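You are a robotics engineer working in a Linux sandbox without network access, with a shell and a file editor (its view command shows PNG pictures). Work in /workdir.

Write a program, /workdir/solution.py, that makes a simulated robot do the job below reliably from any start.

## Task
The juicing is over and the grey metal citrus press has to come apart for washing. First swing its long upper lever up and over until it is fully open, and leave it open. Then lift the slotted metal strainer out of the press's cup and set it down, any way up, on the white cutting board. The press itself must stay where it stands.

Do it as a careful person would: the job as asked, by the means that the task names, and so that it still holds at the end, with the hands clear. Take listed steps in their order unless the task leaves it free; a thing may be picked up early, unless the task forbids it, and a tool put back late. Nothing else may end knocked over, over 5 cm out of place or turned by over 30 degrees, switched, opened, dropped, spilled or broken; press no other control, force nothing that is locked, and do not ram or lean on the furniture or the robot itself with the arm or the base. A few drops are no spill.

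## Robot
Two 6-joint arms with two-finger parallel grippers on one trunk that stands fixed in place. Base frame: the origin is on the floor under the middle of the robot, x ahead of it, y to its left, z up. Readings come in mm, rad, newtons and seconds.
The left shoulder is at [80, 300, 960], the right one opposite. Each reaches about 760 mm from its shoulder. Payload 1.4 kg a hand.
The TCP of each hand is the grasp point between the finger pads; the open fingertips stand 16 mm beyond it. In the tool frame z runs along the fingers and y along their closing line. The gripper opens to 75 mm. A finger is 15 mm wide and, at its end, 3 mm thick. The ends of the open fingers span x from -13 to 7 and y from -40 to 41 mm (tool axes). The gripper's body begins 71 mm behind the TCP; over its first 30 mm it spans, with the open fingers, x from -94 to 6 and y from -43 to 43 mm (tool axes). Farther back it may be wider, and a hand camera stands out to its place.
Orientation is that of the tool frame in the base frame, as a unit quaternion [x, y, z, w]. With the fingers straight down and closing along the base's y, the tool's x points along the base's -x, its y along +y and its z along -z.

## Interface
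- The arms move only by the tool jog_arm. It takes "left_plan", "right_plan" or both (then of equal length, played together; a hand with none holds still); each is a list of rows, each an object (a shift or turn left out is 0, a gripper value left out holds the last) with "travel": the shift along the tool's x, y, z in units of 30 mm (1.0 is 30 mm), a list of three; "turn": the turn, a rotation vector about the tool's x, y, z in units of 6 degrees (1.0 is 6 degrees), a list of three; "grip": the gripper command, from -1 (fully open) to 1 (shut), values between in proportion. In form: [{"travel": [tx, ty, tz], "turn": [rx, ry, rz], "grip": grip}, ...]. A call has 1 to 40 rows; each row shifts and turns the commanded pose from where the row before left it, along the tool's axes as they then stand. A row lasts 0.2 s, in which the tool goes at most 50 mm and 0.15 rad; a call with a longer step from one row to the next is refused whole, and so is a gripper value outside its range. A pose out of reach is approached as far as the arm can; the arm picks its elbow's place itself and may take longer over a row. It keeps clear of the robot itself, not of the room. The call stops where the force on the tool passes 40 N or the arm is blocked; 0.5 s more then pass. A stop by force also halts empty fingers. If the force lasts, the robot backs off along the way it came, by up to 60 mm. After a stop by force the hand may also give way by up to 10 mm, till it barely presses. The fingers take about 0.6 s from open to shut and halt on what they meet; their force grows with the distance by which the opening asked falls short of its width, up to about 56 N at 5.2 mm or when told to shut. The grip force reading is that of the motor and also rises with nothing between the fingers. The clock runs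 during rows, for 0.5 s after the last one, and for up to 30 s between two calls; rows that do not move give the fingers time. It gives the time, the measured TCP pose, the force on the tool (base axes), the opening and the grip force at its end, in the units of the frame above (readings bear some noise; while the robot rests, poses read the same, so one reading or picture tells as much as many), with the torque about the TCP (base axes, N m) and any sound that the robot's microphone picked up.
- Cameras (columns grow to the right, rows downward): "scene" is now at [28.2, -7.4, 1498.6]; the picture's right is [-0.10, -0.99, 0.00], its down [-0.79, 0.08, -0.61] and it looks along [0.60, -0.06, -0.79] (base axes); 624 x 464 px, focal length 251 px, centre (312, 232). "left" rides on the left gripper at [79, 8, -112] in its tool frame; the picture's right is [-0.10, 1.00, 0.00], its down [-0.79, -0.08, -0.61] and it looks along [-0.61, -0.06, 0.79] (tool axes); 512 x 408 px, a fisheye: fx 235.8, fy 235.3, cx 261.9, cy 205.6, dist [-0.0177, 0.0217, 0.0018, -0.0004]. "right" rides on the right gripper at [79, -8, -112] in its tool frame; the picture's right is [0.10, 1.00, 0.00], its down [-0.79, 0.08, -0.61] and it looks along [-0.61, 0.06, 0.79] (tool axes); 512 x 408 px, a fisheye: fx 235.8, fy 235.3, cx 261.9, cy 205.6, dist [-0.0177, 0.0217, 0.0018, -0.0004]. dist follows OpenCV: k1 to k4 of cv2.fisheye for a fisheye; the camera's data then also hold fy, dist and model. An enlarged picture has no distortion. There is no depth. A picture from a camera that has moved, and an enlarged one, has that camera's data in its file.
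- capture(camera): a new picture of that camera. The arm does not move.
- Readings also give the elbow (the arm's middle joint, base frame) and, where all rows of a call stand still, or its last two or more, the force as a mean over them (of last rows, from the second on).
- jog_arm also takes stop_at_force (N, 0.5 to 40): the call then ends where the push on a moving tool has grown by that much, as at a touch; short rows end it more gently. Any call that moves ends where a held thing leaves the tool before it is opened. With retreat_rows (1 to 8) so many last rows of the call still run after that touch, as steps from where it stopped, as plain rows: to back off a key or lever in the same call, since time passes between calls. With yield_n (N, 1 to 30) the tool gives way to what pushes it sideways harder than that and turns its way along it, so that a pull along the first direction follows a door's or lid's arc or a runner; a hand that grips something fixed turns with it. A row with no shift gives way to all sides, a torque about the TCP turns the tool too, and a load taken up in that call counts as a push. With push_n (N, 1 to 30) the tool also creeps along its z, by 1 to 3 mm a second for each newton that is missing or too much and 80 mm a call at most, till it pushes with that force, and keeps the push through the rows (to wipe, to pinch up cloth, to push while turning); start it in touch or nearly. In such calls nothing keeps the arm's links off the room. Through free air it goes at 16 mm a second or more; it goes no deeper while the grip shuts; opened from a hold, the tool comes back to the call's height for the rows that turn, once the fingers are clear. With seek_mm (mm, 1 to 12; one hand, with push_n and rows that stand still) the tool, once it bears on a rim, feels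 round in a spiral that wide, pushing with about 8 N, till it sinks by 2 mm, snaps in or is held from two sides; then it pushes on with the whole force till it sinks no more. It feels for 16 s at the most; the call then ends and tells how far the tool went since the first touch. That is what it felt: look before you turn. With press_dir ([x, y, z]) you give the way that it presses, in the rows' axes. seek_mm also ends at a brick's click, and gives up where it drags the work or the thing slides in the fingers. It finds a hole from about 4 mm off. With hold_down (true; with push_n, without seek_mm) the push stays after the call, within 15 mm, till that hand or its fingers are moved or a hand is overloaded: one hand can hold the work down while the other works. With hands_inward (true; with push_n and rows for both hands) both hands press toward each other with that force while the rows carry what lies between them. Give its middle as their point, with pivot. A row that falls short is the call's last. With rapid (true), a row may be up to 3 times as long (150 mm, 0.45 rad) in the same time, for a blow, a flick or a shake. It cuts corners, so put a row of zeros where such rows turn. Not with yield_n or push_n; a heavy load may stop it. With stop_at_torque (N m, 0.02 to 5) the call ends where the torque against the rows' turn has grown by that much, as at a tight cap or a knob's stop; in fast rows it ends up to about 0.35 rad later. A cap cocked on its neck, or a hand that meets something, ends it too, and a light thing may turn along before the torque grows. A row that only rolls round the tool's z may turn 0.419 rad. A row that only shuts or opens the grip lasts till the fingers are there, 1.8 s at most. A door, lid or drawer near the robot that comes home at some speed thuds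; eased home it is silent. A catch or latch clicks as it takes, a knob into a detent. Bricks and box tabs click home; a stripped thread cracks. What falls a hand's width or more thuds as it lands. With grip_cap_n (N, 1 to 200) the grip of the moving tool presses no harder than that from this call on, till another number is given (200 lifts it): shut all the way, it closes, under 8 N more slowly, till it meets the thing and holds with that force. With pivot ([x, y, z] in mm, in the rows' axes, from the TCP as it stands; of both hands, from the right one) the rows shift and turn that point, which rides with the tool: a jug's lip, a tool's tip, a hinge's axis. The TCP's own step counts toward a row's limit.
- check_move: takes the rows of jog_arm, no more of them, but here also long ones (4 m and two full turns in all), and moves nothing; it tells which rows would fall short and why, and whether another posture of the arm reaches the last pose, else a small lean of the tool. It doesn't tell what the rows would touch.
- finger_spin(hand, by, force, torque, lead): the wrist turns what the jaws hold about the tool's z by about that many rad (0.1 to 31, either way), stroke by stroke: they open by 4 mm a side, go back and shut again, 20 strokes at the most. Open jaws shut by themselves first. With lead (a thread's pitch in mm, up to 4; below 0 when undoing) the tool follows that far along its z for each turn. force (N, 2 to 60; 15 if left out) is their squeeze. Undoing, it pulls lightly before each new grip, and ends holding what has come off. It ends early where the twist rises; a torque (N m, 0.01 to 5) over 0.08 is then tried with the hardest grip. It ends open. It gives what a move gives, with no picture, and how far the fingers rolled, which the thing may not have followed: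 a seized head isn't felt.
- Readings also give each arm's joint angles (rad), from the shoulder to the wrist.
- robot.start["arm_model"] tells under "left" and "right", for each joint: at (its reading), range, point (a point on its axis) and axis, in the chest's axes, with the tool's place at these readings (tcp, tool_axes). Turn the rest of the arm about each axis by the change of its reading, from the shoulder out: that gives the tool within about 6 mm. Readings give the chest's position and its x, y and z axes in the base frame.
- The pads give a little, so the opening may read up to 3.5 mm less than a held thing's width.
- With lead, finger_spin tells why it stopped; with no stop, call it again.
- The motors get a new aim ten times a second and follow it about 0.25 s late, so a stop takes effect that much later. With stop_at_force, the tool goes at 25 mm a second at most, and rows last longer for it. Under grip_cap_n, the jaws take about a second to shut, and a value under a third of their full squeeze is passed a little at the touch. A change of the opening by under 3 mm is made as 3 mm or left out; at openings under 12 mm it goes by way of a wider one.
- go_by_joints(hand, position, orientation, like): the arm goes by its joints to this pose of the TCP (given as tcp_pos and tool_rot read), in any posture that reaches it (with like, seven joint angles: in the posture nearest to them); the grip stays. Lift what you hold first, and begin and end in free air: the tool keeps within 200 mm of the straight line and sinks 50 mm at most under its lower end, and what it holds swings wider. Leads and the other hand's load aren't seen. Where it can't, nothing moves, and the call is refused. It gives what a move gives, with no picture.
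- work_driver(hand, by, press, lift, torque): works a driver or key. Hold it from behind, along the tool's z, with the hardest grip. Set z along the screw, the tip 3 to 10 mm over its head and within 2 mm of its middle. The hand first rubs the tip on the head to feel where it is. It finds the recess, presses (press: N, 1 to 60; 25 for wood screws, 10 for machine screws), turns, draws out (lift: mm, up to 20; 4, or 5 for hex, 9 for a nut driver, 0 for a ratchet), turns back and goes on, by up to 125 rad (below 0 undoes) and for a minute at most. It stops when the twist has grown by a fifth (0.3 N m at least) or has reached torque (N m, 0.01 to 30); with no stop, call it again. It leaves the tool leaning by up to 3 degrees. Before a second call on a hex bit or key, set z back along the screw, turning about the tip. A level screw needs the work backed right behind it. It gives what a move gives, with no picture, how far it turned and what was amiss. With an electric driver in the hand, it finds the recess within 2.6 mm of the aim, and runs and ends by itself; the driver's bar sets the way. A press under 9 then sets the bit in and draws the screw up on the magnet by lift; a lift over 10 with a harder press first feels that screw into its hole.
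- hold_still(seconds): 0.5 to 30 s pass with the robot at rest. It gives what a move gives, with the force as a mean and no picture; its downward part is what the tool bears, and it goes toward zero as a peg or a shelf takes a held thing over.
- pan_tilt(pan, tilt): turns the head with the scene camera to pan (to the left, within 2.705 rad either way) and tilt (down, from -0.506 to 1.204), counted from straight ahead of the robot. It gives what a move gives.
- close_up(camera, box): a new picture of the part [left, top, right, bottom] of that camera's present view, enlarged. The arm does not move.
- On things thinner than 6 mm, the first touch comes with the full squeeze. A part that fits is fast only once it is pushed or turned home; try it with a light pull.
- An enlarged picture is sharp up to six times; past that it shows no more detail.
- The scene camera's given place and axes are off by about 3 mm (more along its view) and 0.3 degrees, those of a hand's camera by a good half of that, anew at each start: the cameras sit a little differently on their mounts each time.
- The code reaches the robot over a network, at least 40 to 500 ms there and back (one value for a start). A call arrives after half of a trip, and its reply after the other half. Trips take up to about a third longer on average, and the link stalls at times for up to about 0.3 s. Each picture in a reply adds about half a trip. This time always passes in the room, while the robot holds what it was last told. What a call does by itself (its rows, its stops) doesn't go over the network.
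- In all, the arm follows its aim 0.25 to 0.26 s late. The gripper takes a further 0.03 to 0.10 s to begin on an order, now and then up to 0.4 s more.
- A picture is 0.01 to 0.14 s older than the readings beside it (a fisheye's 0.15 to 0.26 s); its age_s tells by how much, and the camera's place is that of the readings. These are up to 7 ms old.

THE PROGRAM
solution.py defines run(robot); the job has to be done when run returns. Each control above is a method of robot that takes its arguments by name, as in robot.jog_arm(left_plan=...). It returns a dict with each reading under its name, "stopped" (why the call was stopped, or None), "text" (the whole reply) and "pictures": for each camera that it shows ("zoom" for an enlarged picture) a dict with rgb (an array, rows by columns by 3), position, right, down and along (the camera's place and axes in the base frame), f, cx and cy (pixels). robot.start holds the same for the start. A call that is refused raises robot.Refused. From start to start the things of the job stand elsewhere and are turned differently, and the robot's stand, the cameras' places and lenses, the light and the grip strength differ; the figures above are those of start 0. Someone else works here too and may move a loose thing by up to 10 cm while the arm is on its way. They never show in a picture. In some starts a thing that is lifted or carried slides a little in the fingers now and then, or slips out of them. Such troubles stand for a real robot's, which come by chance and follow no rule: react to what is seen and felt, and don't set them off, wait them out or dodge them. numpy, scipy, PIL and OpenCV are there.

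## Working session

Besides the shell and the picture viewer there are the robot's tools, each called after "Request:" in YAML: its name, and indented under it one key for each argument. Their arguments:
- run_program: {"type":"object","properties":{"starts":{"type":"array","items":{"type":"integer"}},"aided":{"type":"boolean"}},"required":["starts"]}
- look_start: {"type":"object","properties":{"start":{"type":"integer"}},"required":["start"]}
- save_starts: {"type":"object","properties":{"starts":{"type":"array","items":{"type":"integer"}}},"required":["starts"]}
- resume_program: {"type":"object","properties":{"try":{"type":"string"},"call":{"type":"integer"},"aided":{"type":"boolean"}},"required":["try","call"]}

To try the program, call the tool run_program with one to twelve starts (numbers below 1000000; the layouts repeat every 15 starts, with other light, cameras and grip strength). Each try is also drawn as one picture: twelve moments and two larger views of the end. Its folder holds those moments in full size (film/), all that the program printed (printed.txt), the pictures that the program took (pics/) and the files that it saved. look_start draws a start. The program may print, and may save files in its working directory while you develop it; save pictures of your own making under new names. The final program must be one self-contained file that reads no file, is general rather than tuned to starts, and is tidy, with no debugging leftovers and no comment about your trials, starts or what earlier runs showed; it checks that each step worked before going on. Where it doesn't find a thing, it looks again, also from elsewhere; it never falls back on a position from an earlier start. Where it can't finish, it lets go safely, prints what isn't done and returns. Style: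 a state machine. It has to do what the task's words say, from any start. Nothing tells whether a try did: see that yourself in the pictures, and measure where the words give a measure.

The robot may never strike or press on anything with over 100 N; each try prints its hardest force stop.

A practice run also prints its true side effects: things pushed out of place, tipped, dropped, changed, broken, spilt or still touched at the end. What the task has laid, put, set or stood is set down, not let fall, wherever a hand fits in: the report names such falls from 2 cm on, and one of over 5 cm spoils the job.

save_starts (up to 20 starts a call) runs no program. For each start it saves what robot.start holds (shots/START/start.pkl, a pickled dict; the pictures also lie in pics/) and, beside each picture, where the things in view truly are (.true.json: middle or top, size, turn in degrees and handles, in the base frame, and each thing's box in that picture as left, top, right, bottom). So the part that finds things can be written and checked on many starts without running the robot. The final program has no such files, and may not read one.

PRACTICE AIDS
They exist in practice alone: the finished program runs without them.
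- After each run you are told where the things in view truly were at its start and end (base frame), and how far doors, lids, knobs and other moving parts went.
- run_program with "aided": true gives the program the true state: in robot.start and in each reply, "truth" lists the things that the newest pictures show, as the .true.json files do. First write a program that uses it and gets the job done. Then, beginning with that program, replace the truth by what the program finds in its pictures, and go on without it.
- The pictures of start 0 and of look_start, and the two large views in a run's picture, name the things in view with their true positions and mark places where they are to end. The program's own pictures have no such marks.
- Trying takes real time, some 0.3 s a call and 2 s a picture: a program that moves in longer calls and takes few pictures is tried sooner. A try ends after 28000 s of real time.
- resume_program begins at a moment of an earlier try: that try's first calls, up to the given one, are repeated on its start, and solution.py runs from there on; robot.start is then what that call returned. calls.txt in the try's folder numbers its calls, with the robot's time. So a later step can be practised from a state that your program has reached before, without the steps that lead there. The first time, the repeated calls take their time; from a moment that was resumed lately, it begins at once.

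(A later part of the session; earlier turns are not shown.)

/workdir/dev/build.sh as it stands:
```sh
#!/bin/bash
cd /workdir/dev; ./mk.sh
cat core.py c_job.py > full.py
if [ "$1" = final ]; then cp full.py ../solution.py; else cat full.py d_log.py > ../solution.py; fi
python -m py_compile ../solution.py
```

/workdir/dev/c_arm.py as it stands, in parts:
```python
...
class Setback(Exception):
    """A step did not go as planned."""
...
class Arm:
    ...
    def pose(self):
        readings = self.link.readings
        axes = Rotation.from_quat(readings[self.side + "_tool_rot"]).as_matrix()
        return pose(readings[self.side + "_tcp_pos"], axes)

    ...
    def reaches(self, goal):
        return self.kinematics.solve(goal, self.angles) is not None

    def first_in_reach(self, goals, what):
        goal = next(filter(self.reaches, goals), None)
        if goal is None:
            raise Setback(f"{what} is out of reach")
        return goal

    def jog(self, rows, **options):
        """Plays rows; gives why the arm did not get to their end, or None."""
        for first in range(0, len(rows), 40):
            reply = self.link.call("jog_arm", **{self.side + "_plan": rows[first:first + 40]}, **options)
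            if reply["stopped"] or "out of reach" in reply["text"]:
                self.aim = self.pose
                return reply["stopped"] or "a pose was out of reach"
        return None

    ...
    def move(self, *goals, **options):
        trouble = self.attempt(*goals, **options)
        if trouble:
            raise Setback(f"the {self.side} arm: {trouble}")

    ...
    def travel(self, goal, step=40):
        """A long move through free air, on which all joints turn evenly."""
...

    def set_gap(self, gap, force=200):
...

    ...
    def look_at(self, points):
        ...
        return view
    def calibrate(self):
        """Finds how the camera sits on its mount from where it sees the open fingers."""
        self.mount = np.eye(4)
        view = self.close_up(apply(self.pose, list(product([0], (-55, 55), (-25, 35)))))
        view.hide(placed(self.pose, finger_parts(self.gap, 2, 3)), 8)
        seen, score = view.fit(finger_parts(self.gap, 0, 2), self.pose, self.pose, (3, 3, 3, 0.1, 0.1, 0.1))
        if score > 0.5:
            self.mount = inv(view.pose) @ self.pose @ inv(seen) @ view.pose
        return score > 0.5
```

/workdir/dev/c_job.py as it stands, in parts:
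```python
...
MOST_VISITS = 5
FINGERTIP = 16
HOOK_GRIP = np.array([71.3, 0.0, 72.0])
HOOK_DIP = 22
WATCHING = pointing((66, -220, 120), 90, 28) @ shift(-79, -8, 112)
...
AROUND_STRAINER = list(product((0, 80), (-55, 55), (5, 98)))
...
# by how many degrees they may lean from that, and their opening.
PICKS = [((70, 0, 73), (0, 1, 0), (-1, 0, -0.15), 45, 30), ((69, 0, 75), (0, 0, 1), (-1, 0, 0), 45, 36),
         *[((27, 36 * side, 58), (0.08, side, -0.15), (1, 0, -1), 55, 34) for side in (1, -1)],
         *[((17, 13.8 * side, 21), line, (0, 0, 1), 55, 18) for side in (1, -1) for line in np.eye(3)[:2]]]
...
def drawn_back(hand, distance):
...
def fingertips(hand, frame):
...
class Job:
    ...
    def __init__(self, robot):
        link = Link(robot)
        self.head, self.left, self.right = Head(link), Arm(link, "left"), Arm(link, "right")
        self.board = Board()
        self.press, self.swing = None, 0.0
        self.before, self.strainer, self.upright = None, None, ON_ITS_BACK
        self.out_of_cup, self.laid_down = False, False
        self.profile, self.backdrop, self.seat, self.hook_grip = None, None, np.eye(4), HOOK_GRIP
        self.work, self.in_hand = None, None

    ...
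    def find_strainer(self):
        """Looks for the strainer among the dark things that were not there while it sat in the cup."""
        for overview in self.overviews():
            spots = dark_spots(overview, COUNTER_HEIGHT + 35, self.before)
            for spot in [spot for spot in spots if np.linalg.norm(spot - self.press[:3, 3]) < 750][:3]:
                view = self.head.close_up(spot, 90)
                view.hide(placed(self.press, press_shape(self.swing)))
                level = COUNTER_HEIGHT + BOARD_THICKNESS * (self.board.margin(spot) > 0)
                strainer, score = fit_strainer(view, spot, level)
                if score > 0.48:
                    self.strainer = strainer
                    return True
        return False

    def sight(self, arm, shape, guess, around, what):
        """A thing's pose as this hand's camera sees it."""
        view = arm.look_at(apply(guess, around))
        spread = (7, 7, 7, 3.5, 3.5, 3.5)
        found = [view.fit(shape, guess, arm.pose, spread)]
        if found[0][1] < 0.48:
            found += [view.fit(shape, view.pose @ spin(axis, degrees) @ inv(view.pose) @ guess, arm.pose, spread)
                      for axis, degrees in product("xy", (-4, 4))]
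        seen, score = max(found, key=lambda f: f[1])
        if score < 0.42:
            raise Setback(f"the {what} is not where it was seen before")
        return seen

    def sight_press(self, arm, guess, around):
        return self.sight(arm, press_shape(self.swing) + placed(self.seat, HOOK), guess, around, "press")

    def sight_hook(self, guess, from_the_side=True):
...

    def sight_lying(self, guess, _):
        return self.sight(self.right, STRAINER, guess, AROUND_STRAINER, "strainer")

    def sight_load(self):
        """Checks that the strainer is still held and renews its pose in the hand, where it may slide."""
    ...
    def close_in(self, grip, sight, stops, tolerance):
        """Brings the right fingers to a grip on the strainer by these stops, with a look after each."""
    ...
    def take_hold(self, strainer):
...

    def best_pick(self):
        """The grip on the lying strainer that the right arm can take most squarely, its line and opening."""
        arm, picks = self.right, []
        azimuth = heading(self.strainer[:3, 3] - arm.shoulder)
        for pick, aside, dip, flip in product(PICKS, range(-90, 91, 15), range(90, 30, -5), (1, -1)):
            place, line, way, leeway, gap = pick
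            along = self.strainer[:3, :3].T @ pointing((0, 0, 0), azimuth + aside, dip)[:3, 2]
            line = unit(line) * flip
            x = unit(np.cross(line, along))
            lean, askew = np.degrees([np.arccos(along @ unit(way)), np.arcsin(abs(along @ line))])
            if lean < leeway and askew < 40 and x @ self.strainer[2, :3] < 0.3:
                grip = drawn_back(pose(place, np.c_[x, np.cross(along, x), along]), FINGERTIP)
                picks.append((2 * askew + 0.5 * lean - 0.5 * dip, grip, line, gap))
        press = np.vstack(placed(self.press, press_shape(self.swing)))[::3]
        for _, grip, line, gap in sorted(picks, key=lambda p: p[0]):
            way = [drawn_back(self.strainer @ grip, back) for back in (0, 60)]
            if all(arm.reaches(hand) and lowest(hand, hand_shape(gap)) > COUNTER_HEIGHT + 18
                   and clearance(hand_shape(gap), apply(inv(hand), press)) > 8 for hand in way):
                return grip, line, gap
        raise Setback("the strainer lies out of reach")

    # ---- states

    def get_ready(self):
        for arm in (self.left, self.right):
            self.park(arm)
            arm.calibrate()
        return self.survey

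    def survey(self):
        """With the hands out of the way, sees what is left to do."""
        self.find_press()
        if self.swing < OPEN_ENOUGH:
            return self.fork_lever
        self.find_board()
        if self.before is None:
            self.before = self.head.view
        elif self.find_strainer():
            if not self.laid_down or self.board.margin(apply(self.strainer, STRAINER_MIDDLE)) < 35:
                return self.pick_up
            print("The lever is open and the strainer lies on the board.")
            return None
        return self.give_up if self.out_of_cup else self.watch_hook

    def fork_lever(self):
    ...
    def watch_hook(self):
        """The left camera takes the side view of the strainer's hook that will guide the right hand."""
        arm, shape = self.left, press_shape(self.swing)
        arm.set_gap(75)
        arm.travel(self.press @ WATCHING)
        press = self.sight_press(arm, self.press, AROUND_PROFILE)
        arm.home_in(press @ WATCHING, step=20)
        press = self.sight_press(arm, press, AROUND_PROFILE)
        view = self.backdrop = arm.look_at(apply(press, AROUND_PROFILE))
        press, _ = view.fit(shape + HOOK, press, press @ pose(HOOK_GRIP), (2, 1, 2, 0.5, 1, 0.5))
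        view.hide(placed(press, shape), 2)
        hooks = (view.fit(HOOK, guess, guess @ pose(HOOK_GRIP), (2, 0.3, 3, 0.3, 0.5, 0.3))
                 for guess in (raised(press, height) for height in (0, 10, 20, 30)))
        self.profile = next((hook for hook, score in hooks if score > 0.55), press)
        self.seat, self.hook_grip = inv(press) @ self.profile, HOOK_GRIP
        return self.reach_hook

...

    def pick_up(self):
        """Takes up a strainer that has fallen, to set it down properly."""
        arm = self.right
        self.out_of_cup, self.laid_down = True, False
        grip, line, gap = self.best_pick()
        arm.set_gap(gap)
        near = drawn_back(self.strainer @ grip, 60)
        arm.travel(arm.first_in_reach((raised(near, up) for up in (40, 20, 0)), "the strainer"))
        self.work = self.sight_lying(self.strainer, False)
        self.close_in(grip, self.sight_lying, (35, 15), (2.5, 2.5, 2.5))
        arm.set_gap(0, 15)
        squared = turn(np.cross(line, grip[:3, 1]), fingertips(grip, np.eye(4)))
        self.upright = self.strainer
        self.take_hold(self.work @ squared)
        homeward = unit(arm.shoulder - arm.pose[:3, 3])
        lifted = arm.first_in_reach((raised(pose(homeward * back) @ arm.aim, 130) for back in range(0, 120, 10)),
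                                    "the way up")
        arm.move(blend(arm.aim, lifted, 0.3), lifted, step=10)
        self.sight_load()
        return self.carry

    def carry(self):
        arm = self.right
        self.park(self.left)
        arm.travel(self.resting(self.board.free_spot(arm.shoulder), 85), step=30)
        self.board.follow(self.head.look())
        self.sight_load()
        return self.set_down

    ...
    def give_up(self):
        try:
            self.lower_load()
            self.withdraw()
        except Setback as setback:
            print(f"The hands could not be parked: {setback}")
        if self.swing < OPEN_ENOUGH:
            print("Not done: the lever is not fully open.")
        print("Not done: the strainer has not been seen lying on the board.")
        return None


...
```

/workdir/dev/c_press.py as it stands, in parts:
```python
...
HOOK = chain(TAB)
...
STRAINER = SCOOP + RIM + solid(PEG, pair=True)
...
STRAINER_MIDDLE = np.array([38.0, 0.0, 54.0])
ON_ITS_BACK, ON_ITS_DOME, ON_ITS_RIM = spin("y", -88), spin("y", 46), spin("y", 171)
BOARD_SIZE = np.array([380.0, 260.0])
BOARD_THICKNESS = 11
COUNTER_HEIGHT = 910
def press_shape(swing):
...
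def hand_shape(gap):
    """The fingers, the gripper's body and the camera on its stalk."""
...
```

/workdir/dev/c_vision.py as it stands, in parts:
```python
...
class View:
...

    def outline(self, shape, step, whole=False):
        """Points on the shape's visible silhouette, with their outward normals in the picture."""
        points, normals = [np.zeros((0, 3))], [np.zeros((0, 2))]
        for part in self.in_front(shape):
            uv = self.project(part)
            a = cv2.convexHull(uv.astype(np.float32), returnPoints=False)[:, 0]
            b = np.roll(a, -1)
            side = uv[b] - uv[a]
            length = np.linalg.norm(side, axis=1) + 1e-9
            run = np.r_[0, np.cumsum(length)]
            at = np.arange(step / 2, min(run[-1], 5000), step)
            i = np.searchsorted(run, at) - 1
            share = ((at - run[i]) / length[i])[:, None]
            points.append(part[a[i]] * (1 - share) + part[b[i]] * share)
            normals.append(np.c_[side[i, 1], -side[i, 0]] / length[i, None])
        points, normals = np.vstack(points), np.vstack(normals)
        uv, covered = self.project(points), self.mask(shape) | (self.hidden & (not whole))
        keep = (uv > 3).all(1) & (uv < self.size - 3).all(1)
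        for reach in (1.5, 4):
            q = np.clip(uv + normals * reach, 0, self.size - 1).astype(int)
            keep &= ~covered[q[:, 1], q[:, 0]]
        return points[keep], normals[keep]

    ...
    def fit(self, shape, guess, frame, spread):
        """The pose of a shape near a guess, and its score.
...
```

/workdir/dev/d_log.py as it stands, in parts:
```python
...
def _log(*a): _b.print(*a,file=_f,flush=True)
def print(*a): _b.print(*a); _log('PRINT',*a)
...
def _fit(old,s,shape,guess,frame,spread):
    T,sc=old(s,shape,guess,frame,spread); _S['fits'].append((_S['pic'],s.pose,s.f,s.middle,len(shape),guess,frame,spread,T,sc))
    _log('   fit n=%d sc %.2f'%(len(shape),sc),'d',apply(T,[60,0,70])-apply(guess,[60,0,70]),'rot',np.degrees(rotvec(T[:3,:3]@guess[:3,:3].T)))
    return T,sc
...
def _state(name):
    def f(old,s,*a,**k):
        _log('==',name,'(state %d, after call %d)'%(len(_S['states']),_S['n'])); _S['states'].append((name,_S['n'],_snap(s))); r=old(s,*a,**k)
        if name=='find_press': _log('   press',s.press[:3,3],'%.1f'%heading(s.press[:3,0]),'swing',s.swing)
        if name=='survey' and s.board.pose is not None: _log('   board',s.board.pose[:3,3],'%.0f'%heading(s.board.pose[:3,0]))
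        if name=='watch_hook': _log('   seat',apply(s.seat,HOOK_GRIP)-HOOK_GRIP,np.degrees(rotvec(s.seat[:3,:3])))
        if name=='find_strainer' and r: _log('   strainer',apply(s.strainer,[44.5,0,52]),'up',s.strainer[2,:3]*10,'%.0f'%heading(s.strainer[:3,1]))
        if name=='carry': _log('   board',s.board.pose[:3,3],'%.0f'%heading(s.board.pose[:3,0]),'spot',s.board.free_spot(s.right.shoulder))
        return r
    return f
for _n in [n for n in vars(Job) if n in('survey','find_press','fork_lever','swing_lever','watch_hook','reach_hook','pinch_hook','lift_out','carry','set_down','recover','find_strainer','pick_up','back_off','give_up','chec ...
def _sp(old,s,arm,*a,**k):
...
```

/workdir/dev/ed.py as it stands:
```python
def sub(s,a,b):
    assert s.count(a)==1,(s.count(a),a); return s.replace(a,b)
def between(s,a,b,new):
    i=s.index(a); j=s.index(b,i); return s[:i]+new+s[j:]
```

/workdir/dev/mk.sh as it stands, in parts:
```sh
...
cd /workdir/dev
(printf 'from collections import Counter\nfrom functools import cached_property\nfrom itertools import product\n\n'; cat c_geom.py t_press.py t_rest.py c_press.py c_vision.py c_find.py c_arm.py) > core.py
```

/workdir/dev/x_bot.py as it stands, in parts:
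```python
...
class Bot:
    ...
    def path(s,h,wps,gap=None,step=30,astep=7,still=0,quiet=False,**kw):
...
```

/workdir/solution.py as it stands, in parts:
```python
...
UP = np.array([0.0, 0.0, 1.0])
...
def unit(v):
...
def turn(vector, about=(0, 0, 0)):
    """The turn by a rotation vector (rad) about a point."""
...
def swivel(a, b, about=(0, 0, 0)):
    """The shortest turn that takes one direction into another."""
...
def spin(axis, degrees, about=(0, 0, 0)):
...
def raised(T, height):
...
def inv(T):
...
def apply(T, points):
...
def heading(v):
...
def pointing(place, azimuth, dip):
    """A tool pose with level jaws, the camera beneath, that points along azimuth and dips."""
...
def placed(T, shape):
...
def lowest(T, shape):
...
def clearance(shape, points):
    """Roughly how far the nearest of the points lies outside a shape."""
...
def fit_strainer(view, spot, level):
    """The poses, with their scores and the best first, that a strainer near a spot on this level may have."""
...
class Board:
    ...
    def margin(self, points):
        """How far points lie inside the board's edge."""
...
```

View /tmp/m1.5.png

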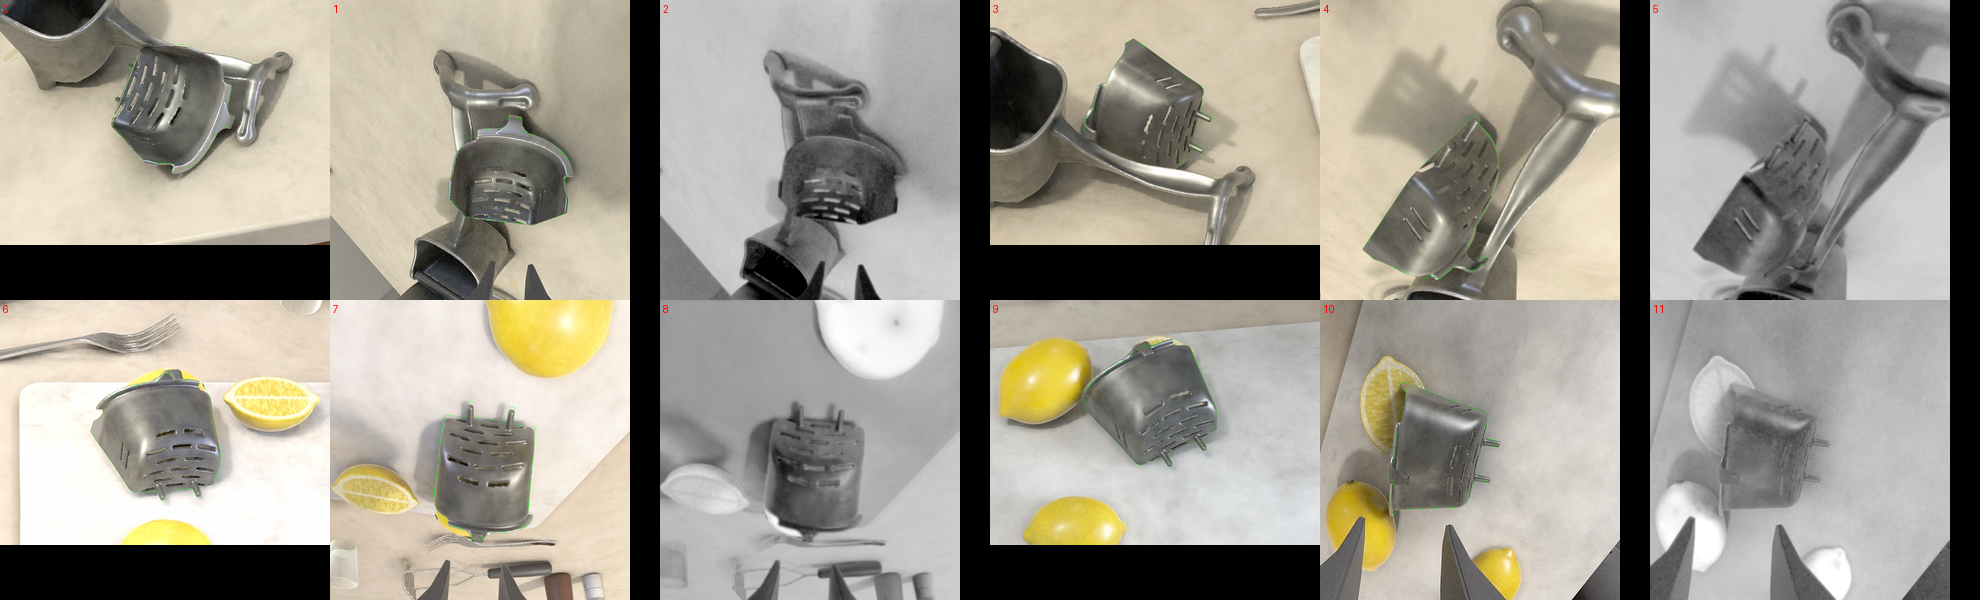

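```bash
cd /workdir/dev && cp c_job.py old_job2.py && cat > /tmp/e.py <<'E'
import sys; sys.path.insert(0,'/workdir/dev')
from ed import *
s=open('c_vision.py').read()
s=sub(s,'''    def outline(self, shape, step, whole=False):''','''    def heed_tint(self):
        """Darkens what is greyer than its surroundings, which tells bright metal from a shadow."""
        rgb = cv2.GaussianBlur(self.rgb.astype(np.float32) + 10, (0, 0), 1.2)
        warmth = np.log(rgb[..., 0] / rgb[..., 2])
        self.tone = self.tone + 1.5 * np.minimum(warmth - np.float32(np.percentile(warmth, 60)), 0)

    def outline(self, shape, step, whole=False):''')
open('c_vision.py','w').write(s)

s=open('c_arm.py').read()
s=sub(s,'''    def jog(self, rows, **options):''','''    def outward(self, goal):
        return unit((goal[:3, 3] - self.shoulder) * (1, 1, 0))

    def eased(self, goal, what):
        """This pose or, where the arm is too short for it, the same with the fingers tilted outward."""
        axis = np.cross(self.outward(goal), UP)
        return self.first_in_reach((turn(axis * tilt, goal[:3, 3]) @ goal for tilt in np.arange(0, 0.8, 0.05)), what)

    def jog(self, rows, **options):''')
s=sub(s,'''            self.mount = inv(view.pose) @ self.pose @ inv(seen) @ view.pose
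        return score > 0.5''','''            self.mount = inv(view.pose) @ self.pose @ inv(seen) @ view.pose''')
open('c_arm.py','w').write(s)

s=open('c_press.py').read()
s=sub(s,'''ON_ITS_BACK, ON_ITS_DOME, ON_ITS_RIM = spin("y", -88), spin("y", 46), spin("y", 171)''','''ON_ITS_BACK = spin("y", -88)''')
open('c_press.py','w').write(s)

s=open('c_job.py').read()
s=sub(s,'''PICKS = [((70, 0, 73), (0, 1, 0), (-1, 0, -0.15), 45, 30), ((69, 0, 75), (0, 0, 1), (-1, 0, 0), 45, 36),
''','''PICKS = [((70, 0, 73), (0, 1, 0), (-1, 0, -0.15), 45, 30),
''')
s=sub(s,'''        self.before, self.strainer, self.upright = None, None, ON_ITS_BACK
''','''        self.before, self.guesses, self.picked = None, [], Counter()
        self.strainer, self.upright = None, ON_ITS_BACK
''')
s=between(s,'''                level = COUNTER_HEIGHT + BOARD''','''        found = [view.fit(shape, guess, arm.pose''','''                view.heed_tint()
                level = COUNTER_HEIGHT + BOARD_THICKNESS * (self.board.margin(spot) > 0)
                self.guesses = fit_strainer(view, spot, level)[:6]
                if self.guesses and self.guesses[0][1] > 0.48:
                    self.strainer = self.guesses[0][0]
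                    return True
        return False

    def sight(self, arm, view, shape, guess, what):
        """A thing's pose in a picture from this hand's camera."""
''')
s=s.replace('arm.pose, spread)','arm.pose, HAND_ERROR)')
s=sub(s,'''FINGERTIP = 16
''','''FINGERTIP = 16
HAND_ERROR = (7, 7, 7, 3.5, 3.5, 3.5)
''')
s=sub(s,'''        return self.sight(arm, press_shape(self.swing) + placed(self.seat, HOOK), guess, around, "press")
''','''        shape = press_shape(self.swing) + placed(self.seat, HOOK)
        return self.sight(arm, arm.look_at(apply(guess, around)), shape, guess, "press")
''')
s=sub(s,'''    def sight_lying(self, guess, _):
        return self.sight(self.right, STRAINER, guess, AROUND_STRAINER, "strainer")
''','''    def view_lying(self, guess):
        view = self.right.look_at(apply(guess, AROUND_STRAINER))
        view.heed_tint()
        return view

    def sight_lying(self, guess, _=False):
        return self.sight(self.right, self.view_lying(guess), STRAINER, guess, "strainer")
''')
s=between(s,'''    def best_pick(self):''','''    # ---- states''','''    def ranked_picks(self):
        """Grips on the lying strainer: the squarest, steepest and least tried first."""
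        azimuth, picks = heading(self.strainer[:3, 3] - self.right.shoulder), []
        for number, aside, dip, flip in product(range(len(PICKS)), range(-90, 91, 15), range(90, 20, -5), (1, -1)):
            place, line, way, leeway, gap = PICKS[number]
            along = self.strainer[:3, :3].T @ pointing((0, 0, 0), azimuth + aside, dip)[:3, 2]
            line = unit(line) * flip
            x = unit(np.cross(line, along))
            lean, askew = np.degrees([np.arccos(along @ unit(way)), np.arcsin(abs(along @ line))])
            if lean < leeway and askew < 40 and x @ self.strainer[2, :3] < 0.3:
                grip = drawn_back(pose(place, np.c_[x, np.cross(along, x), along]), FINGERTIP)
                cost = 2 * askew + 0.5 * lean - 0.5 * dip + 30 * self.picked[number]
                picks.append((cost, number, grip, line, gap))
        return [pick[1:] for pick in sorted(picks, key=lambda pick: pick[0])]

    def best_pick(self):
        """The best grip within easy reach and clear of the counter and the press, its line and opening."""
        arm, press = self.right, np.vstack(placed(self.press, press_shape(self.swing)))[::3]
        spare = pose(15 * arm.outward(self.work) + 15 * UP)
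        for number, grip, line, gap in self.ranked_picks():
            shape, way = hand_shape(gap), [drawn_back(grip, back) for back in (0, 25, 55)]
            if (all(arm.reaches(spare @ self.work @ hand) for hand in way)
                    and lowest(self.strainer @ grip, shape) > COUNTER_HEIGHT + 14
                    and all(clearance(shape, apply(inv(self.strainer @ hand), press)) > 8 for hand in way)):
                self.picked[number] += 1
                return grip, line, gap
        raise Setback("the strainer lies out of reach")

''')
s=sub(s,'''                return self.pick_up
''','''                return self.study_strainer
''')
s=sub(s,'''        return self.give_up if self.out_of_cup else self.watch_hook
''','''        return self.watch_hook
''')
s=sub(s,'''        self.profile = next((hook for hook, score in hooks if score > 0.55), press)
        self.seat, self.hook_grip = inv(press) @ self.profile, HOOK_GRIP
''','''        hook = next((hook for hook, score in hooks if score > 0.55), None)
        if hook is None and self.out_of_cup:
            raise Setback("the strainer is nowhere to be seen")
        self.profile = press if hook is None else hook
        self.seat, self.hook_grip = inv(press) @ self.profile, HOOK_GRIP
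        self.out_of_cup, self.laid_down, self.upright = False, False, ON_ITS_BACK
''')
s=between(s,'''    def pick_up(self):''','''    def carry(self):''','''    def study_strainer(self):
        """A look from nearby settles which way round a fallen strainer lies."""
        arm, middle = self.right, apply(self.strainer, STRAINER_MIDDLE)
        self.out_of_cup, self.laid_down = True, False
        arm.set_gap(75)
        arm.travel(arm.first_in_reach((drawn_back(pointing(middle, heading(middle - arm.shoulder), dip), 135)
                                       for dip in range(70, 25, -3)), "the strainer"))
        view = self.view_lying(self.strainer)
        fits = [(guess, score, *view.fit(STRAINER, guess, arm.pose, HAND_ERROR)) for guess, score in self.guesses]
        self.strainer, _, self.work, score = max(fits, key=lambda fit: fit[1] + fit[3])
        if score < 0.45:
            raise Setback("it is not clear how the strainer lies")
        return self.pick_up

    def pick_up(self):
        """Takes up a strainer that has fallen, to set it down properly."""
        arm = self.right
        grip, line, gap = self.best_pick()
        near = drawn_back(self.work @ grip, 55)
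        arm.travel(arm.eased(raised(near, 45), "the way to the strainer"), step=25)
        arm.set_gap(gap)
        self.work = self.sight_lying(self.strainer)
        self.close_in(grip, self.sight_lying, (40, 15), (2.5, 2.5, 2.5))
        arm.set_gap(0, 15)
        self.upright = self.strainer
        self.take_hold(self.work @ swivel(line, grip[:3, 1], fingertips(grip, np.eye(4))))
        homeward = pose(-30 * arm.outward(arm.aim))
        arm.move(arm.eased(raised(arm.aim, 45), "the way up"),
                 arm.eased(raised(homeward @ arm.aim, 130), "the way up"), step=10)
        self.sight_load()
        return self.carry

''')
s=sub(s,'''        print("Not done: the strainer has not been seen lying on the board.")''','''        print("Not done: the strainer has not been seen safely set down on the board.")''')
open('c_job.py','w').write(s)
s=open('d_log.py').read()
s=s.replace("'pick_up','back_off'","'pick_up','study_strainer','back_off'").replace("if name=='find_strainer' and r:","if name in('find_strainer','study_strainer') and r:")
s=sub(s,"    _log('   fit n=%d","    if spread[2]!=10: _log('   fit n=%d")
s=sub(s,"        if name=='carry':","        if name=='find_strainer' and r: _log('   guesses',' '.join('%.2f'%g[1] for g in s.guesses))\n        if name=='carry':")
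open('d_log.py','w').write(s)
E
python /tmp/e.py && ./build.sh && cat d_drop.py >> ../solution.py && grep -n "spread\|HAND_ERROR" c_job.py && python -c "import sys; sys.path.insert(0,'/workdir/dev'); import full"
```

```text
10:HAND_ERROR = (7, 7, 7, 3.5, 3.5, 3.5)
118:        found = [view.fit(shape, guess, arm.pose, HAND_ERROR)]
120:            found += [view.fit(shape, view.pose @ spin(axis, degrees) @ inv(view.pose) @ guess, arm.pose, HAND_ERROR)
343:        fits = [(guess, score, *view.fit(STRAINER, guess, arm.pose, HAND_ERROR)) for guess, score in self.guesses]
```

```bash
cd /workdir/dev && sed -i 's/self.work = self.sight_lying(self.strainer)$/self.work = self.sight_lying(self.work)/' c_job.py && ./build.sh && cat d_drop.py >> ../solution.py && python -m py_compile ../solution.py
```

```text
(no output)
```

Request:
run_program:
  starts: [45,48,50,52,53,54,55,56]
  aided: true

```text
start 45: the program ran to its end; ended at 224 s after 112 calls; force stops 0; side effects: none; picture: runs/021_start45/film.png
truly, at the start (base frame, mm): citrus press lever middle [576.0, 115.0, 994.0], turned to 143.0 degrees (shut 143.0, open 0.0); slotted strainer middle [578.0, 123.0, 962.0], turned 63.0 degrees; board top [550.0, -287.0, 921.0], turned 1.0 degrees; seasoning sachet middle [474.0, 320.0, 915.0], turned -140.0 degrees; lemon half middle [461.0, -348.0, 930.0]; lemon middle [459.0, -228.0, 949.0], turned 31.0 degrees; right front ring knob middle [190.0, 527.0, 840.0], turned to 0.0 degrees (shut 0.0, open 180.0); plastic board middle [550.0, -287.0, 915.0], turned 1.0 degrees; avocado chunk middle [581.0, 325.0, 932.0]; avocado chunk middle [584.0, 360.0, 936.0]; tomato piece middle [591.0, 316.0, 944.0]; tablespoon middle [574.0, 315.0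, 972.0], turned -11.0 degrees; lemon half middle [549.0, -207.0, 937.0]; tomato piece middle [609.0, 323.0, 953.0]; dark blue dishcloth middle [504.0, 537.0, 919.0], its own corners [[648.0, 531.0, 914.0], [532.0, 675.0, 916.0], [368.0, 540.0, 913.0], [474.0, 406.0, 918.0]], 82% lying open; avocado chunk middle [611.0, 334.0, 937.0]
truly, at the end (base frame, mm): citrus press lever middle [617.0, 197.0, 1040.0], turned to -0.0 degrees (shut 143.0, open 0.0); slotted strainer middle [567.0, -320.0, 936.0], turned 5.0 degrees; board top [550.0, -287.0, 921.0], turned 1.0 degrees; seasoning sachet middle [474.0, 320.0, 915.0], turned -140.0 degrees; lemon half middle [461.0, -348.0, 930.0]; right front ring knob middle [190.0, 527.0, 840.0], turned to 0.0 degrees (shut 0.0, open 180.0); dark blue dishcloth middle [504.0, 537.0, 919.0], its own corners [[648.0, 531.0, 914.0], [532.0, 675.0, 916.0], [368.0, 540.0, 913.0], [474.0, 406.0, 918.0]], 82% lying open; avocado chunk middle [584.0, 360.0, 936.0]; tablespoon middle [574.0, 315.0, 972.0], turned -11.0 degrees; avocado chunk middle [581.0, 325.0, 932.0]; tomato piece middle [608.0, 403.0, 959.0]; avocado chunk middle [600.0, 398.0, 934.0]; tomato piece middle [614.0, 386.0, 961.0]; tomato piece middle [612.0, 342.0, 955.0]; tomato piece middle [621.0, 416.0, 963.0]; avocado chunk middle [611.0, 334.0, 937.0]
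truly, parts that move: citrus press lever turns from 143 (shut) to 0 (open) degrees: 143 at the start, -0 to 143 on the way, -0 at the end; right front ring knob turns from 0 (shut) to 180 (open) degrees: 0 at the start, 0 to 0 on the way, 0 at the end; bowl cupboard drawer slides from 0 (shut) to 380 (open) mm: 0 at the start, 0 to 0 on the way, 0 at the end
lift_out: forced drop
pick_up: the right arm cannot get there
The lever is open and the strainer lies on the board.

start 48: the program ran to its end; ended at 316 s after 152 calls; force stops 0; side effects: none; picture: runs/021_start48/film.png
truly, at the start (base frame, mm): citrus press lever middle [576.0, 65.0, 994.0], turned to 143.0 degrees (shut 143.0, open 0.0); slotted strainer middle [578.0, 73.0, 962.0], turned 63.0 degrees; board top [560.0, -324.0, 921.0], turned 90.0 degrees; seasoning sachet middle [474.0, 270.0, 915.0], turned -140.0 degrees; lemon half middle [480.0, -324.0, 937.0]; right front ring knob middle [190.0, 477.0, 840.0], turned to 0.0 degrees (shut 0.0, open 180.0); lemon middle [500.0, -414.0, 949.0], turned 120.0 degrees; plastic board middle [560.0, -324.0, 915.0], turned 90.0 degrees; dark blue dishcloth middle [504.0, 487.0, 919.0], its own corners [[648.0, 481.0, 914.0], [532.0, 625.0, 916.0], [368.0, 490.0, 913.0], [474.0, 356.0, 918.0]], 82% lying open; avocado chunk middle [581.0, 275.0, 932.0]; avocado chunk middle [584.0, 310.0, 936.0]; tomato piece middle [591.0, 266.0, 944.0]; tablespoon middle [574.0, 265.0, 972.0], turned -11.0 degrees; avocado chunk middle [600.0, 348.0, 934.0]; avocado chunk middle [611.0, 284.0, 937.0]; tomato piece middle [609.0, 273.0, 953.0]
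truly, at the end (base frame, mm): citrus press lever middle [617.0, 149.0, 1040.0], turned to -0.0 degrees (shut 143.0, open 0.0); slotted strainer middle [499.0, -221.0, 955.0], turned -104.0 degrees; board top [560.0, -324.0, 921.0], turned 90.0 degrees; seasoning sachet middle [474.0, 270.0, 915.0], turned -140.0 degrees; right front ring knob middle [190.0, 477.0, 840.0], turned to 0.0 degrees (shut 0.0, open 180.0); lemon middle [500.0, -414.0, 949.0], turned 120.0 degrees; dark blue dishcloth middle [504.0, 487.0, 919.0], its own corners [[648.0, 481.0, 914.0], [532.0, 625.0, 916.0], [368.0, 490.0, 913.0], [474.0, 356.0, 918.0]], 82% lying open; lemon half middle [480.0, -324.0, 937.0]; right rear ring knob middle [125.0, 477.0, 840.0], turned to 0.0 degrees (shut 0.0, open 180.0); avocado chunk middle [584.0, 310.0, 936.0]; tomato piece middle [608.0, 353.0, 959.0]; avocado chunk middle [600.0, 348.0, 934.0]; avocado chunk middle [581.0, 275.0, 932.0]; tablespoon middle [574.0, 265.0, 972.0], turned -11.0 degrees; tomato piece middle [626.0, 352.0, 964.0]; avocado chunk middle [611.0, 284.0, 937.0]
truly, parts that move: citrus press lever turns from 143 (shut) to 0 (open) degrees: 143 at the start, -0 to 143 on the way, -0 at the end; right front ring knob turns from 0 (shut) to 180 (open) degrees: 0 at the start, 0 to 0 on the way, 0 at the end; right rear ring knob turns from 0 (shut) to 180 (open) degrees: 0 at the start, 0 to 0 on the way, 0 at the end; bowl cupboard drawer slides from 0 (shut) to 380 (open) mm: 0 at the start, 0 to 0 on the way, 0 at the end; pepper mill head turns from 0 (shut) to 360 (open) degrees: 0 at the start, 0 to 0 on the way, 0 at the end
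lift_out: the right arm: stopped in row 14 (right hand): the held thing left the tool; the commanded pose is now the measured one
solution.py:313: RuntimeWarning: Mean of empty slice.
  return np.maximum(np.maximum(dark, bright / 2), 0).mean(-1)
  ret = um.true_divide(
carry: forced drop
The lever is open and the strainer lies on the board.

start 50: the program ran to its end; ended at 213 s after 106 calls; force stops 0; side effects: none; picture: runs/021_start50/film.png
truly, at the start (base frame, mm): citrus press lever middle [626.0, 65.0, 994.0], turned to 143.0 degrees (shut 143.0, open 0.0); slotted strainer middle [628.0, 73.0, 962.0], turned 63.0 degrees; board top [575.0, -328.0, 921.0], turned -102.0 degrees; seasoning sachet middle [524.0, 270.0, 915.0], turned -140.0 degrees; avocado chunk middle [631.0, 275.0, 932.0]; right front ring knob middle [240.0, 477.0, 840.0], turned to 0.0 degrees (shut 0.0, open 180.0); avocado chunk middle [634.0, 310.0, 936.0]; dark blue dishcloth middle [554.0, 487.0, 919.0], its own corners [[698.0, 481.0, 914.0], [582.0, 625.0, 916.0], [418.0, 490.0, 913.0], [524.0, 356.0, 918.0]], 82% lying open; lemon half middle [534.0, -228.0, 930.0]; tomato piece middle [641.0, 266.0, 944.0]; tablespoon middle [624.0, 265.0, 972.0], turned -11.0 degrees; avocado chunk middle [650.0, 348.0, 934.0]; avocado chunk middle [661.0, 284.0, 937.0]; tomato piece middle [662.0, 292.0, 955.0]; plastic board middle [575.0, -328.0, 915.0], turned -102.0 degrees; tomato piece middle [658.0, 353.0, 959.0]
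truly, at the end (base frame, mm): citrus press lever middle [663.0, 142.0, 1040.0], turned to -0.0 degrees (shut 143.0, open 0.0); slotted strainer middle [520.0, -392.0, 936.0], turned 179.0 degrees; board top [575.0, -328.0, 921.0], turned -102.0 degrees; right front ring knob middle [240.0, 477.0, 840.0], turned to 0.0 degrees (shut 0.0, open 180.0); right rear ring knob middle [175.0, 477.0, 840.0], turned to 0.0 degrees (shut 0.0, open 180.0); seasoning sachet middle [524.0, 270.0, 915.0], turned -140.0 degrees; dark blue dishcloth middle [554.0, 487.0, 919.0], its own corners [[698.0, 481.0, 914.0], [582.0, 625.0, 916.0], [418.0, 490.0, 913.0], [524.0, 356.0, 918.0]], 82% lying open; avocado chunk middle [634.0, 310.0, 936.0]; avocado chunk middle [631.0, 275.0, 932.0]; tablespoon middle [624.0, 265.0, 972.0], turned -11.0 degrees; avocado chunk middle [650.0, 348.0, 934.0]; tomato piece middle [658.0, 353.0, 959.0]; plastic board middle [575.0, -328.0, 915.0], turned -102.0 degrees; tomato piece middle [671.0, 366.0, 963.0]; avocado chunk middle [661.0, 284.0, 937.0]; avocado chunk middle [674.0, 377.0, 930.0]
truly, parts that move: citrus press lever turns from 143 (shut) to 0 (open) degrees: 143 at the start, -0 to 143 on the way, -0 at the end; right front ring knob turns from 0 (shut) to 180 (open) degrees: 0 at the start, 0 to 0 on the way, 0 at the end; right rear ring knob turns from 0 (shut) to 180 (open) degrees: 0 at the start, 0 to 0 on the way, 0 at the end; bowl cupboard drawer slides from 0 (shut) to 380 (open) mm: 0 at the start, 0 to 0 on the way, 0 at the end; cutlery cupboard drawer slides from 0 (shut) to 380 (open) mm: 0 at the start, 0 to 0 on the way, 0 at the end
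carry: forced drop
The lever is open and the strainer lies on the board.

start 52: the program ran to its end; ended at 46 s after 42 calls; force stops 0; side effects: none; picture: runs/021_start52/film.png
truly, at the start (base frame, mm): citrus press lever middle [526.0, 65.0, 994.0], turned to 143.0 degrees (shut 143.0, open 0.0); slotted strainer middle [528.0, 73.0, 962.0], turned 63.0 degrees; board top [493.0, -338.0, 921.0], turned -93.0 degrees; lemon half middle [438.0, -245.0, 930.0]; plastic board middle [493.0, -338.0, 915.0], turned -93.0 degrees; right front ring knob middle [140.0, 477.0, 840.0], turned to 0.0 degrees (shut 0.0, open 180.0); dark blue dishcloth middle [454.0, 487.0, 919.0], its own corners [[598.0, 481.0, 914.0], [482.0, 625.0, 916.0], [318.0, 490.0, 913.0], [424.0, 356.0, 918.0]], 82% lying open; right rear ring knob middle [75.0, 477.0, 840.0], turned to 0.0 degrees (shut 0.0, open 180.0); lemon middle [558.0, -251.0, 949.0], turned -63.0 degrees; lemon half middle [573.0, -342.0, 937.0]; seasoning sachet middle [424.0, 270.0, 915.0], turned -140.0 degrees; bowl cupboard drawer middle [575.0, -197.0, 747.0], slid to 0.0 (shut 0.0, open 380.0); avocado chunk middle [550.0, 348.0, 934.0]; tomato piece middle [558.0, 353.0, 959.0]; avocado chunk middle [534.0, 310.0, 936.0]; tomato piece middle [571.0, 366.0, 963.0]
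truly, at the end (base frame, mm): citrus press lever middle [526.0, 65.0, 994.0], turned to 143.0 degrees (shut 143.0, open 0.0); slotted strainer middle [528.0, 73.0, 962.0], turned 63.0 degrees; board top [493.0, -338.0, 921.0], turned -93.0 degrees; seasoning sachet middle [424.0, 270.0, 915.0], turned -140.0 degrees; dark blue dishcloth middle [454.0, 487.0, 919.0], its own corners [[598.0, 481.0, 914.0], [482.0, 625.0, 916.0], [318.0, 490.0, 913.0], [424.0, 356.0, 918.0]], 82% lying open; avocado chunk middle [534.0, 310.0, 936.0]; tomato piece middle [558.0, 353.0, 959.0]; avocado chunk middle [550.0, 348.0, 934.0]; tablespoon middle [524.0, 265.0, 972.0], turned -11.0 degrees; tomato piece middle [564.0, 336.0, 961.0]; avocado chunk middle [531.0, 275.0, 932.0]; tomato piece middle [571.0, 366.0, 963.0]; tomato piece middle [541.0, 266.0, 944.0]; tomato piece middle [576.0, 352.0, 964.0]; tomato piece middle [562.0, 292.0, 955.0]; right front ring knob middle [140.0, 477.0, 840.0], turned to 0.0 degrees (shut 0.0, open 180.0)
truly, parts that move: citrus press lever turns from 143 (shut) to 0 (open) degrees: 143 at the start, 143 to 143 on the way, 143 at the end; right front ring knob turns from 0 (shut) to 180 (open) degrees: 0 at the start, 0 to 0 on the way, 0 at the end; right rear ring knob turns from 0 (shut) to 180 (open) degrees: 0 at the start, 0 to 0 on the way, 0 at the end; bowl cupboard drawer slides from 0 (shut) to 380 (open) mm: 0 at the start, 0 to 0 on the way, 0 at the end
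fork_lever: the left arm cannot get there
fork_lever: the left arm cannot get there
fork_lever: the left arm cannot get there
fork_lever: the left arm cannot get there
fork_lever: the left arm cannot get there
Not done: the lever is not fully open.
Not done: the strainer has not been seen safely set down on the board.

start 53: the program ran to its end; ended at 180 s after 104 calls; force stops 0; side effects: none; picture: runs/021_start53/film.png
truly, at the start (base frame, mm): citrus press lever middle [526.0, 65.0, 994.0], turned to 143.0 degrees (shut 143.0, open 0.0); slotted strainer middle [528.0, 73.0, 962.0], turned 63.0 degrees; board top [459.0, -380.0, 921.0], turned 90.0 degrees; seasoning sachet middle [424.0, 270.0, 915.0], turned -140.0 degrees; lemon middle [399.0, -470.0, 949.0], turned 120.0 degrees; lemon half middle [379.0, -380.0, 937.0]; avocado chunk middle [531.0, 275.0, 932.0]; tablespoon middle [524.0, 265.0, 972.0], turned -11.0 degrees; avocado chunk middle [534.0, 310.0, 936.0]; tomato piece middle [541.0, 266.0, 944.0]; plastic board middle [459.0, -380.0, 915.0], turned 90.0 degrees; dark blue dishcloth middle [454.0, 487.0, 919.0], its own corners [[598.0, 481.0, 914.0], [482.0, 625.0, 916.0], [318.0, 490.0, 913.0], [424.0, 356.0, 918.0]], 82% lying open; tomato piece middle [562.0, 292.0, 955.0]; avocado chunk middle [550.0, 348.0, 934.0]; tomato piece middle [558.0, 353.0, 959.0]; tomato piece middle [564.0, 336.0, 961.0]
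truly, at the end (base frame, mm): citrus press lever middle [568.0, 146.0, 1040.0], turned to -0.0 degrees (shut 143.0, open 0.0); slotted strainer middle [450.0, -299.0, 936.0], turned 6.0 degrees; board top [459.0, -380.0, 921.0], turned 90.0 degrees; lemon middle [399.0, -470.0, 949.0], turned 120.0 degrees; lemon half middle [379.0, -380.0, 937.0]; seasoning sachet middle [424.0, 270.0, 915.0], turned -140.0 degrees; dark blue dishcloth middle [454.0, 487.0, 919.0], its own corners [[598.0, 481.0, 914.0], [482.0, 625.0, 916.0], [318.0, 490.0, 913.0], [424.0, 356.0, 918.0]], 82% lying open; plastic board middle [459.0, -380.0, 915.0], turned 90.0 degrees; avocado chunk middle [534.0, 310.0, 936.0]; tomato piece middle [558.0, 353.0, 959.0]; avocado chunk middle [550.0, 348.0, 934.0]; tablespoon middle [524.0, 265.0, 972.0], turned -11.0 degrees; tomato piece middle [564.0, 336.0, 961.0]; avocado chunk middle [531.0, 275.0, 932.0]; tomato piece middle [571.0, 366.0, 963.0]; right front ring knob middle [140.0, 477.0, 840.0], turned to 0.0 degrees (shut 0.0, open 180.0)
truly, parts that move: citrus press lever turns from 143 (shut) to 0 (open) degrees: 143 at the start, -0 to 143 on the way, -0 at the end; right front ring knob turns from 0 (shut) to 180 (open) degrees: 0 at the start, 0 to 0 on the way, 0 at the end; bowl cupboard drawer slides from 0 (shut) to 380 (open) mm: 0 at the start, 0 to 0 on the way, 0 at the end
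lift_out: forced drop
The lever is open and the strainer lies on the board.

start 54: the program ran to its end; ended at 170 s after 91 calls; force stops 0; side effects: none; picture: runs/021_start54/film.png
truly, at the start (base frame, mm): citrus press lever middle [576.0, 115.0, 994.0], turned to 143.0 degrees (shut 143.0, open 0.0); slotted strainer middle [578.0, 123.0, 962.0], turned 63.0 degrees; board top [526.0, -299.0, 921.0], turned -77.0 degrees; lemon half middle [447.0, -225.0, 930.0]; seasoning sachet middle [474.0, 320.0, 915.0], turned -140.0 degrees; plastic board middle [526.0, -299.0, 915.0], turned -77.0 degrees; right front ring knob middle [190.0, 527.0, 840.0], turned to 0.0 degrees (shut 0.0, open 180.0); avocado chunk middle [581.0, 325.0, 932.0]; lemon middle [564.0, -198.0, 949.0], turned -47.0 degrees; avocado chunk middle [584.0, 360.0, 936.0]; tomato piece middle [591.0, 316.0, 944.0]; tablespoon middle [574.0, 315.0, 972.0], turned -11.0 degrees; lemon half middle [604.0, -281.0, 937.0]; dark blue dishcloth middle [504.0, 537.0, 919.0], its own corners [[648.0, 531.0, 914.0], [532.0, 675.0, 916.0], [368.0, 540.0, 913.0], [474.0, 406.0, 918.0]], 82% lying open; tomato piece middle [609.0, 323.0, 953.0]; avocado chunk middle [611.0, 334.0, 937.0]
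truly, at the end (base frame, mm): citrus press lever middle [614.0, 193.0, 1040.0], turned to -0.0 degrees (shut 143.0, open 0.0); slotted strainer middle [490.0, -335.0, 955.0], turned -109.0 degrees; board top [526.0, -299.0, 921.0], turned -77.0 degrees; seasoning sachet middle [474.0, 320.0, 915.0], turned -140.0 degrees; right front ring knob middle [190.0, 527.0, 840.0], turned to 0.0 degrees (shut 0.0, open 180.0); dark blue dishcloth middle [504.0, 537.0, 919.0], its own corners [[648.0, 531.0, 914.0], [532.0, 675.0, 916.0], [368.0, 540.0, 913.0], [474.0, 406.0, 918.0]], 82% lying open; avocado chunk middle [584.0, 360.0, 936.0]; tablespoon middle [574.0, 315.0, 972.0], turned -11.0 degrees; avocado chunk middle [581.0, 325.0, 932.0]; tomato piece middle [608.0, 403.0, 959.0]; avocado chunk middle [600.0, 398.0, 934.0]; tomato piece middle [614.0, 386.0, 961.0]; tomato piece middle [612.0, 342.0, 955.0]; tomato piece middle [621.0, 416.0, 963.0]; avocado chunk middle [611.0, 334.0, 937.0]; tomato piece middle [622.0, 367.0, 954.0]
truly, parts that move: citrus press lever turns from 143 (shut) to 0 (open) degrees: 143 at the start, -0 to 143 on the way, -0 at the end; right front ring knob turns from 0 (shut) to 180 (open) degrees: 0 at the start, 0 to 0 on the way, 0 at the end; bowl cupboard drawer slides from 0 (shut) to 380 (open) mm: 0 at the start, 0 to 0 on the way, 0 at the end
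carry: forced drop
The lever is open and the strainer lies on the board.

start 55: the program ran to its end; ended at 321 s after 157 calls; force stops 0; side effects: none; picture: runs/021_start55/film.png
truly, at the start (base frame, mm): citrus press lever middle [526.0, 65.0, 994.0], turned to 143.0 degrees (shut 143.0, open 0.0); slotted strainer middle [528.0, 73.0, 962.0], turned 63.0 degrees; board top [553.0, -391.0, 921.0], turned 82.0 degrees; right front ring knob middle [140.0, 477.0, 840.0], turned to 0.0 degrees (shut 0.0, open 180.0); lemon half middle [474.0, -380.0, 937.0]; dark blue dishcloth middle [454.0, 487.0, 919.0], its own corners [[598.0, 481.0, 914.0], [482.0, 625.0, 916.0], [318.0, 490.0, 913.0], [424.0, 356.0, 918.0]], 82% lying open; right rear ring knob middle [75.0, 477.0, 840.0], turned to 0.0 degrees (shut 0.0, open 180.0); plastic board middle [553.0, -391.0, 915.0], turned 82.0 degrees; lemon middle [481.0, -472.0, 949.0], turned 112.0 degrees; seasoning sachet middle [424.0, 270.0, 915.0], turned -140.0 degrees; bowl cupboard drawer middle [575.0, -197.0, 747.0], slid to 0.0 (shut 0.0, open 380.0); avocado chunk middle [550.0, 348.0, 934.0]; tomato piece middle [558.0, 353.0, 959.0]; avocado chunk middle [534.0, 310.0, 936.0]; tomato piece middle [571.0, 366.0, 963.0]; tomato piece middle [564.0, 336.0, 961.0]
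truly, at the end (base frame, mm): citrus press lever middle [567.0, 146.0, 1040.0], turned to -0.0 degrees (shut 143.0, open 0.0); slotted strainer middle [593.0, -317.0, 955.0], turned 176.0 degrees; board top [553.0, -391.0, 921.0], turned 82.0 degrees; seasoning sachet middle [424.0, 270.0, 915.0], turned -140.0 degrees; dark blue dishcloth middle [454.0, 487.0, 919.0], its own corners [[598.0, 481.0, 914.0], [482.0, 625.0, 916.0], [318.0, 490.0, 913.0], [424.0, 356.0, 918.0]], 82% lying open; lemon middle [481.0, -472.0, 949.0], turned 112.0 degrees; lemon half middle [474.0, -380.0, 937.0]; avocado chunk middle [534.0, 310.0, 936.0]; tomato piece middle [558.0, 353.0, 959.0]; avocado chunk middle [550.0, 348.0, 934.0]; tablespoon middle [524.0, 265.0, 972.0], turned -11.0 degrees; tomato piece middle [564.0, 336.0, 961.0]; avocado chunk middle [531.0, 275.0, 932.0]; tomato piece middle [571.0, 366.0, 963.0]; tomato piece middle [576.0, 352.0, 964.0]; tomato piece middle [562.0, 292.0, 955.0]
truly, parts that move: citrus press lever turns from 143 (shut) to 0 (open) degrees: 143 at the start, -0 to 143 on the way, -0 at the end; right front ring knob turns from 0 (shut) to 180 (open) degrees: 0 at the start, 0 to 0 on the way, 0 at the end; right rear ring knob turns from 0 (shut) to 180 (open) degrees: 0 at the start, 0 to 0 on the way, 0 at the end; bowl cupboard drawer slides from 0 (shut) to 380 (open) mm: 0 at the start, 0 to 0 on the way, 0 at the end
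lift_out: forced drop
solution.py:313: RuntimeWarning: Mean of empty slice.
  return np.maximum(np.maximum(dark, bright / 2), 0).mean(-1)
  ret = um.true_divide(
lift_out: the right arm: stopped in row 20 (right hand): the held thing left the tool; the commanded pose is now the measured one
The lever is open and the strainer lies on the board.

start 56: the program ran to its end; ended at 336 s after 123 calls; force stops 0; side effects: strainer was dropped, not set down; picture: runs/021_start56/film.png
truly, at the start (base frame, mm): citrus press lever middle [526.0, 65.0, 994.0], turned to 143.0 degrees (shut 143.0, open 0.0); slotted strainer middle [528.0, 73.0, 962.0], turned 63.0 degrees; board top [542.0, -359.0, 921.0], turned 107.0 degrees; seasoning sachet middle [424.0, 270.0, 915.0], turned -140.0 degrees; lemon half middle [466.0, -382.0, 937.0]; avocado chunk middle [531.0, 275.0, 932.0]; avocado chunk middle [534.0, 310.0, 936.0]; dark blue dishcloth middle [454.0, 487.0, 919.0], its own corners [[598.0, 481.0, 914.0], [482.0, 625.0, 916.0], [318.0, 490.0, 913.0], [424.0, 356.0, 918.0]], 82% lying open; tomato piece middle [541.0, 266.0, 944.0]; tablespoon middle [524.0, 265.0, 972.0], turned -11.0 degrees; avocado chunk middle [550.0, 348.0, 934.0]; avocado chunk middle [561.0, 284.0, 937.0]; tomato piece middle [559.0, 273.0, 953.0]; tomato piece middle [562.0, 292.0, 955.0]; tomato piece middle [558.0, 353.0, 959.0]; plastic board middle [542.0, -359.0, 915.0], turned 107.0 degrees
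truly, at the end (base frame, mm): citrus press lever middle [565.0, 144.0, 1040.0], turned to -0.0 degrees (shut 143.0, open 0.0); slotted strainer middle [687.0, -88.0, 944.0], turned -164.0 degrees; board top [542.0, -359.0, 921.0], turned 107.0 degrees; seasoning sachet middle [424.0, 270.0, 915.0], turned -140.0 degrees; dark blue dishcloth middle [454.0, 487.0, 919.0], its own corners [[598.0, 481.0, 914.0], [482.0, 625.0, 916.0], [318.0, 490.0, 913.0], [424.0, 356.0, 918.0]], 82% lying open; lemon half middle [466.0, -382.0, 937.0]; lemon middle [511.0, -462.0, 949.0], turned 137.0 degrees; avocado chunk middle [534.0, 310.0, 936.0]; tomato piece middle [558.0, 353.0, 959.0]; avocado chunk middle [550.0, 348.0, 934.0]; tomato piece middle [564.0, 336.0, 961.0]; tablespoon middle [524.0, 265.0, 972.0], turned -11.0 degrees; tomato piece middle [571.0, 366.0, 963.0]; avocado chunk middle [531.0, 275.0, 932.0]; tomato piece middle [576.0, 352.0, 964.0]; tomato piece middle [562.0, 292.0, 955.0]
truly, parts that move: citrus press lever turns from 143 (shut) to 0 (open) degrees: 143 at the start, -0 to 143 on the way, -0 at the end; bowl cupboard drawer slides from 0 (shut) to 380 (open) mm: 0 at the start, 0 to 0 on the way, 0 at the end
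carry: forced drop
pick_up: the strainer lies out of reach
pick_up: the strainer lies out of reach
pick_up: the strainer lies out of reach
pick_up: the strainer lies out of reach
pick_up: the strainer lies out of reach
Not done: the strainer has not been seen safely set down on the board.
```

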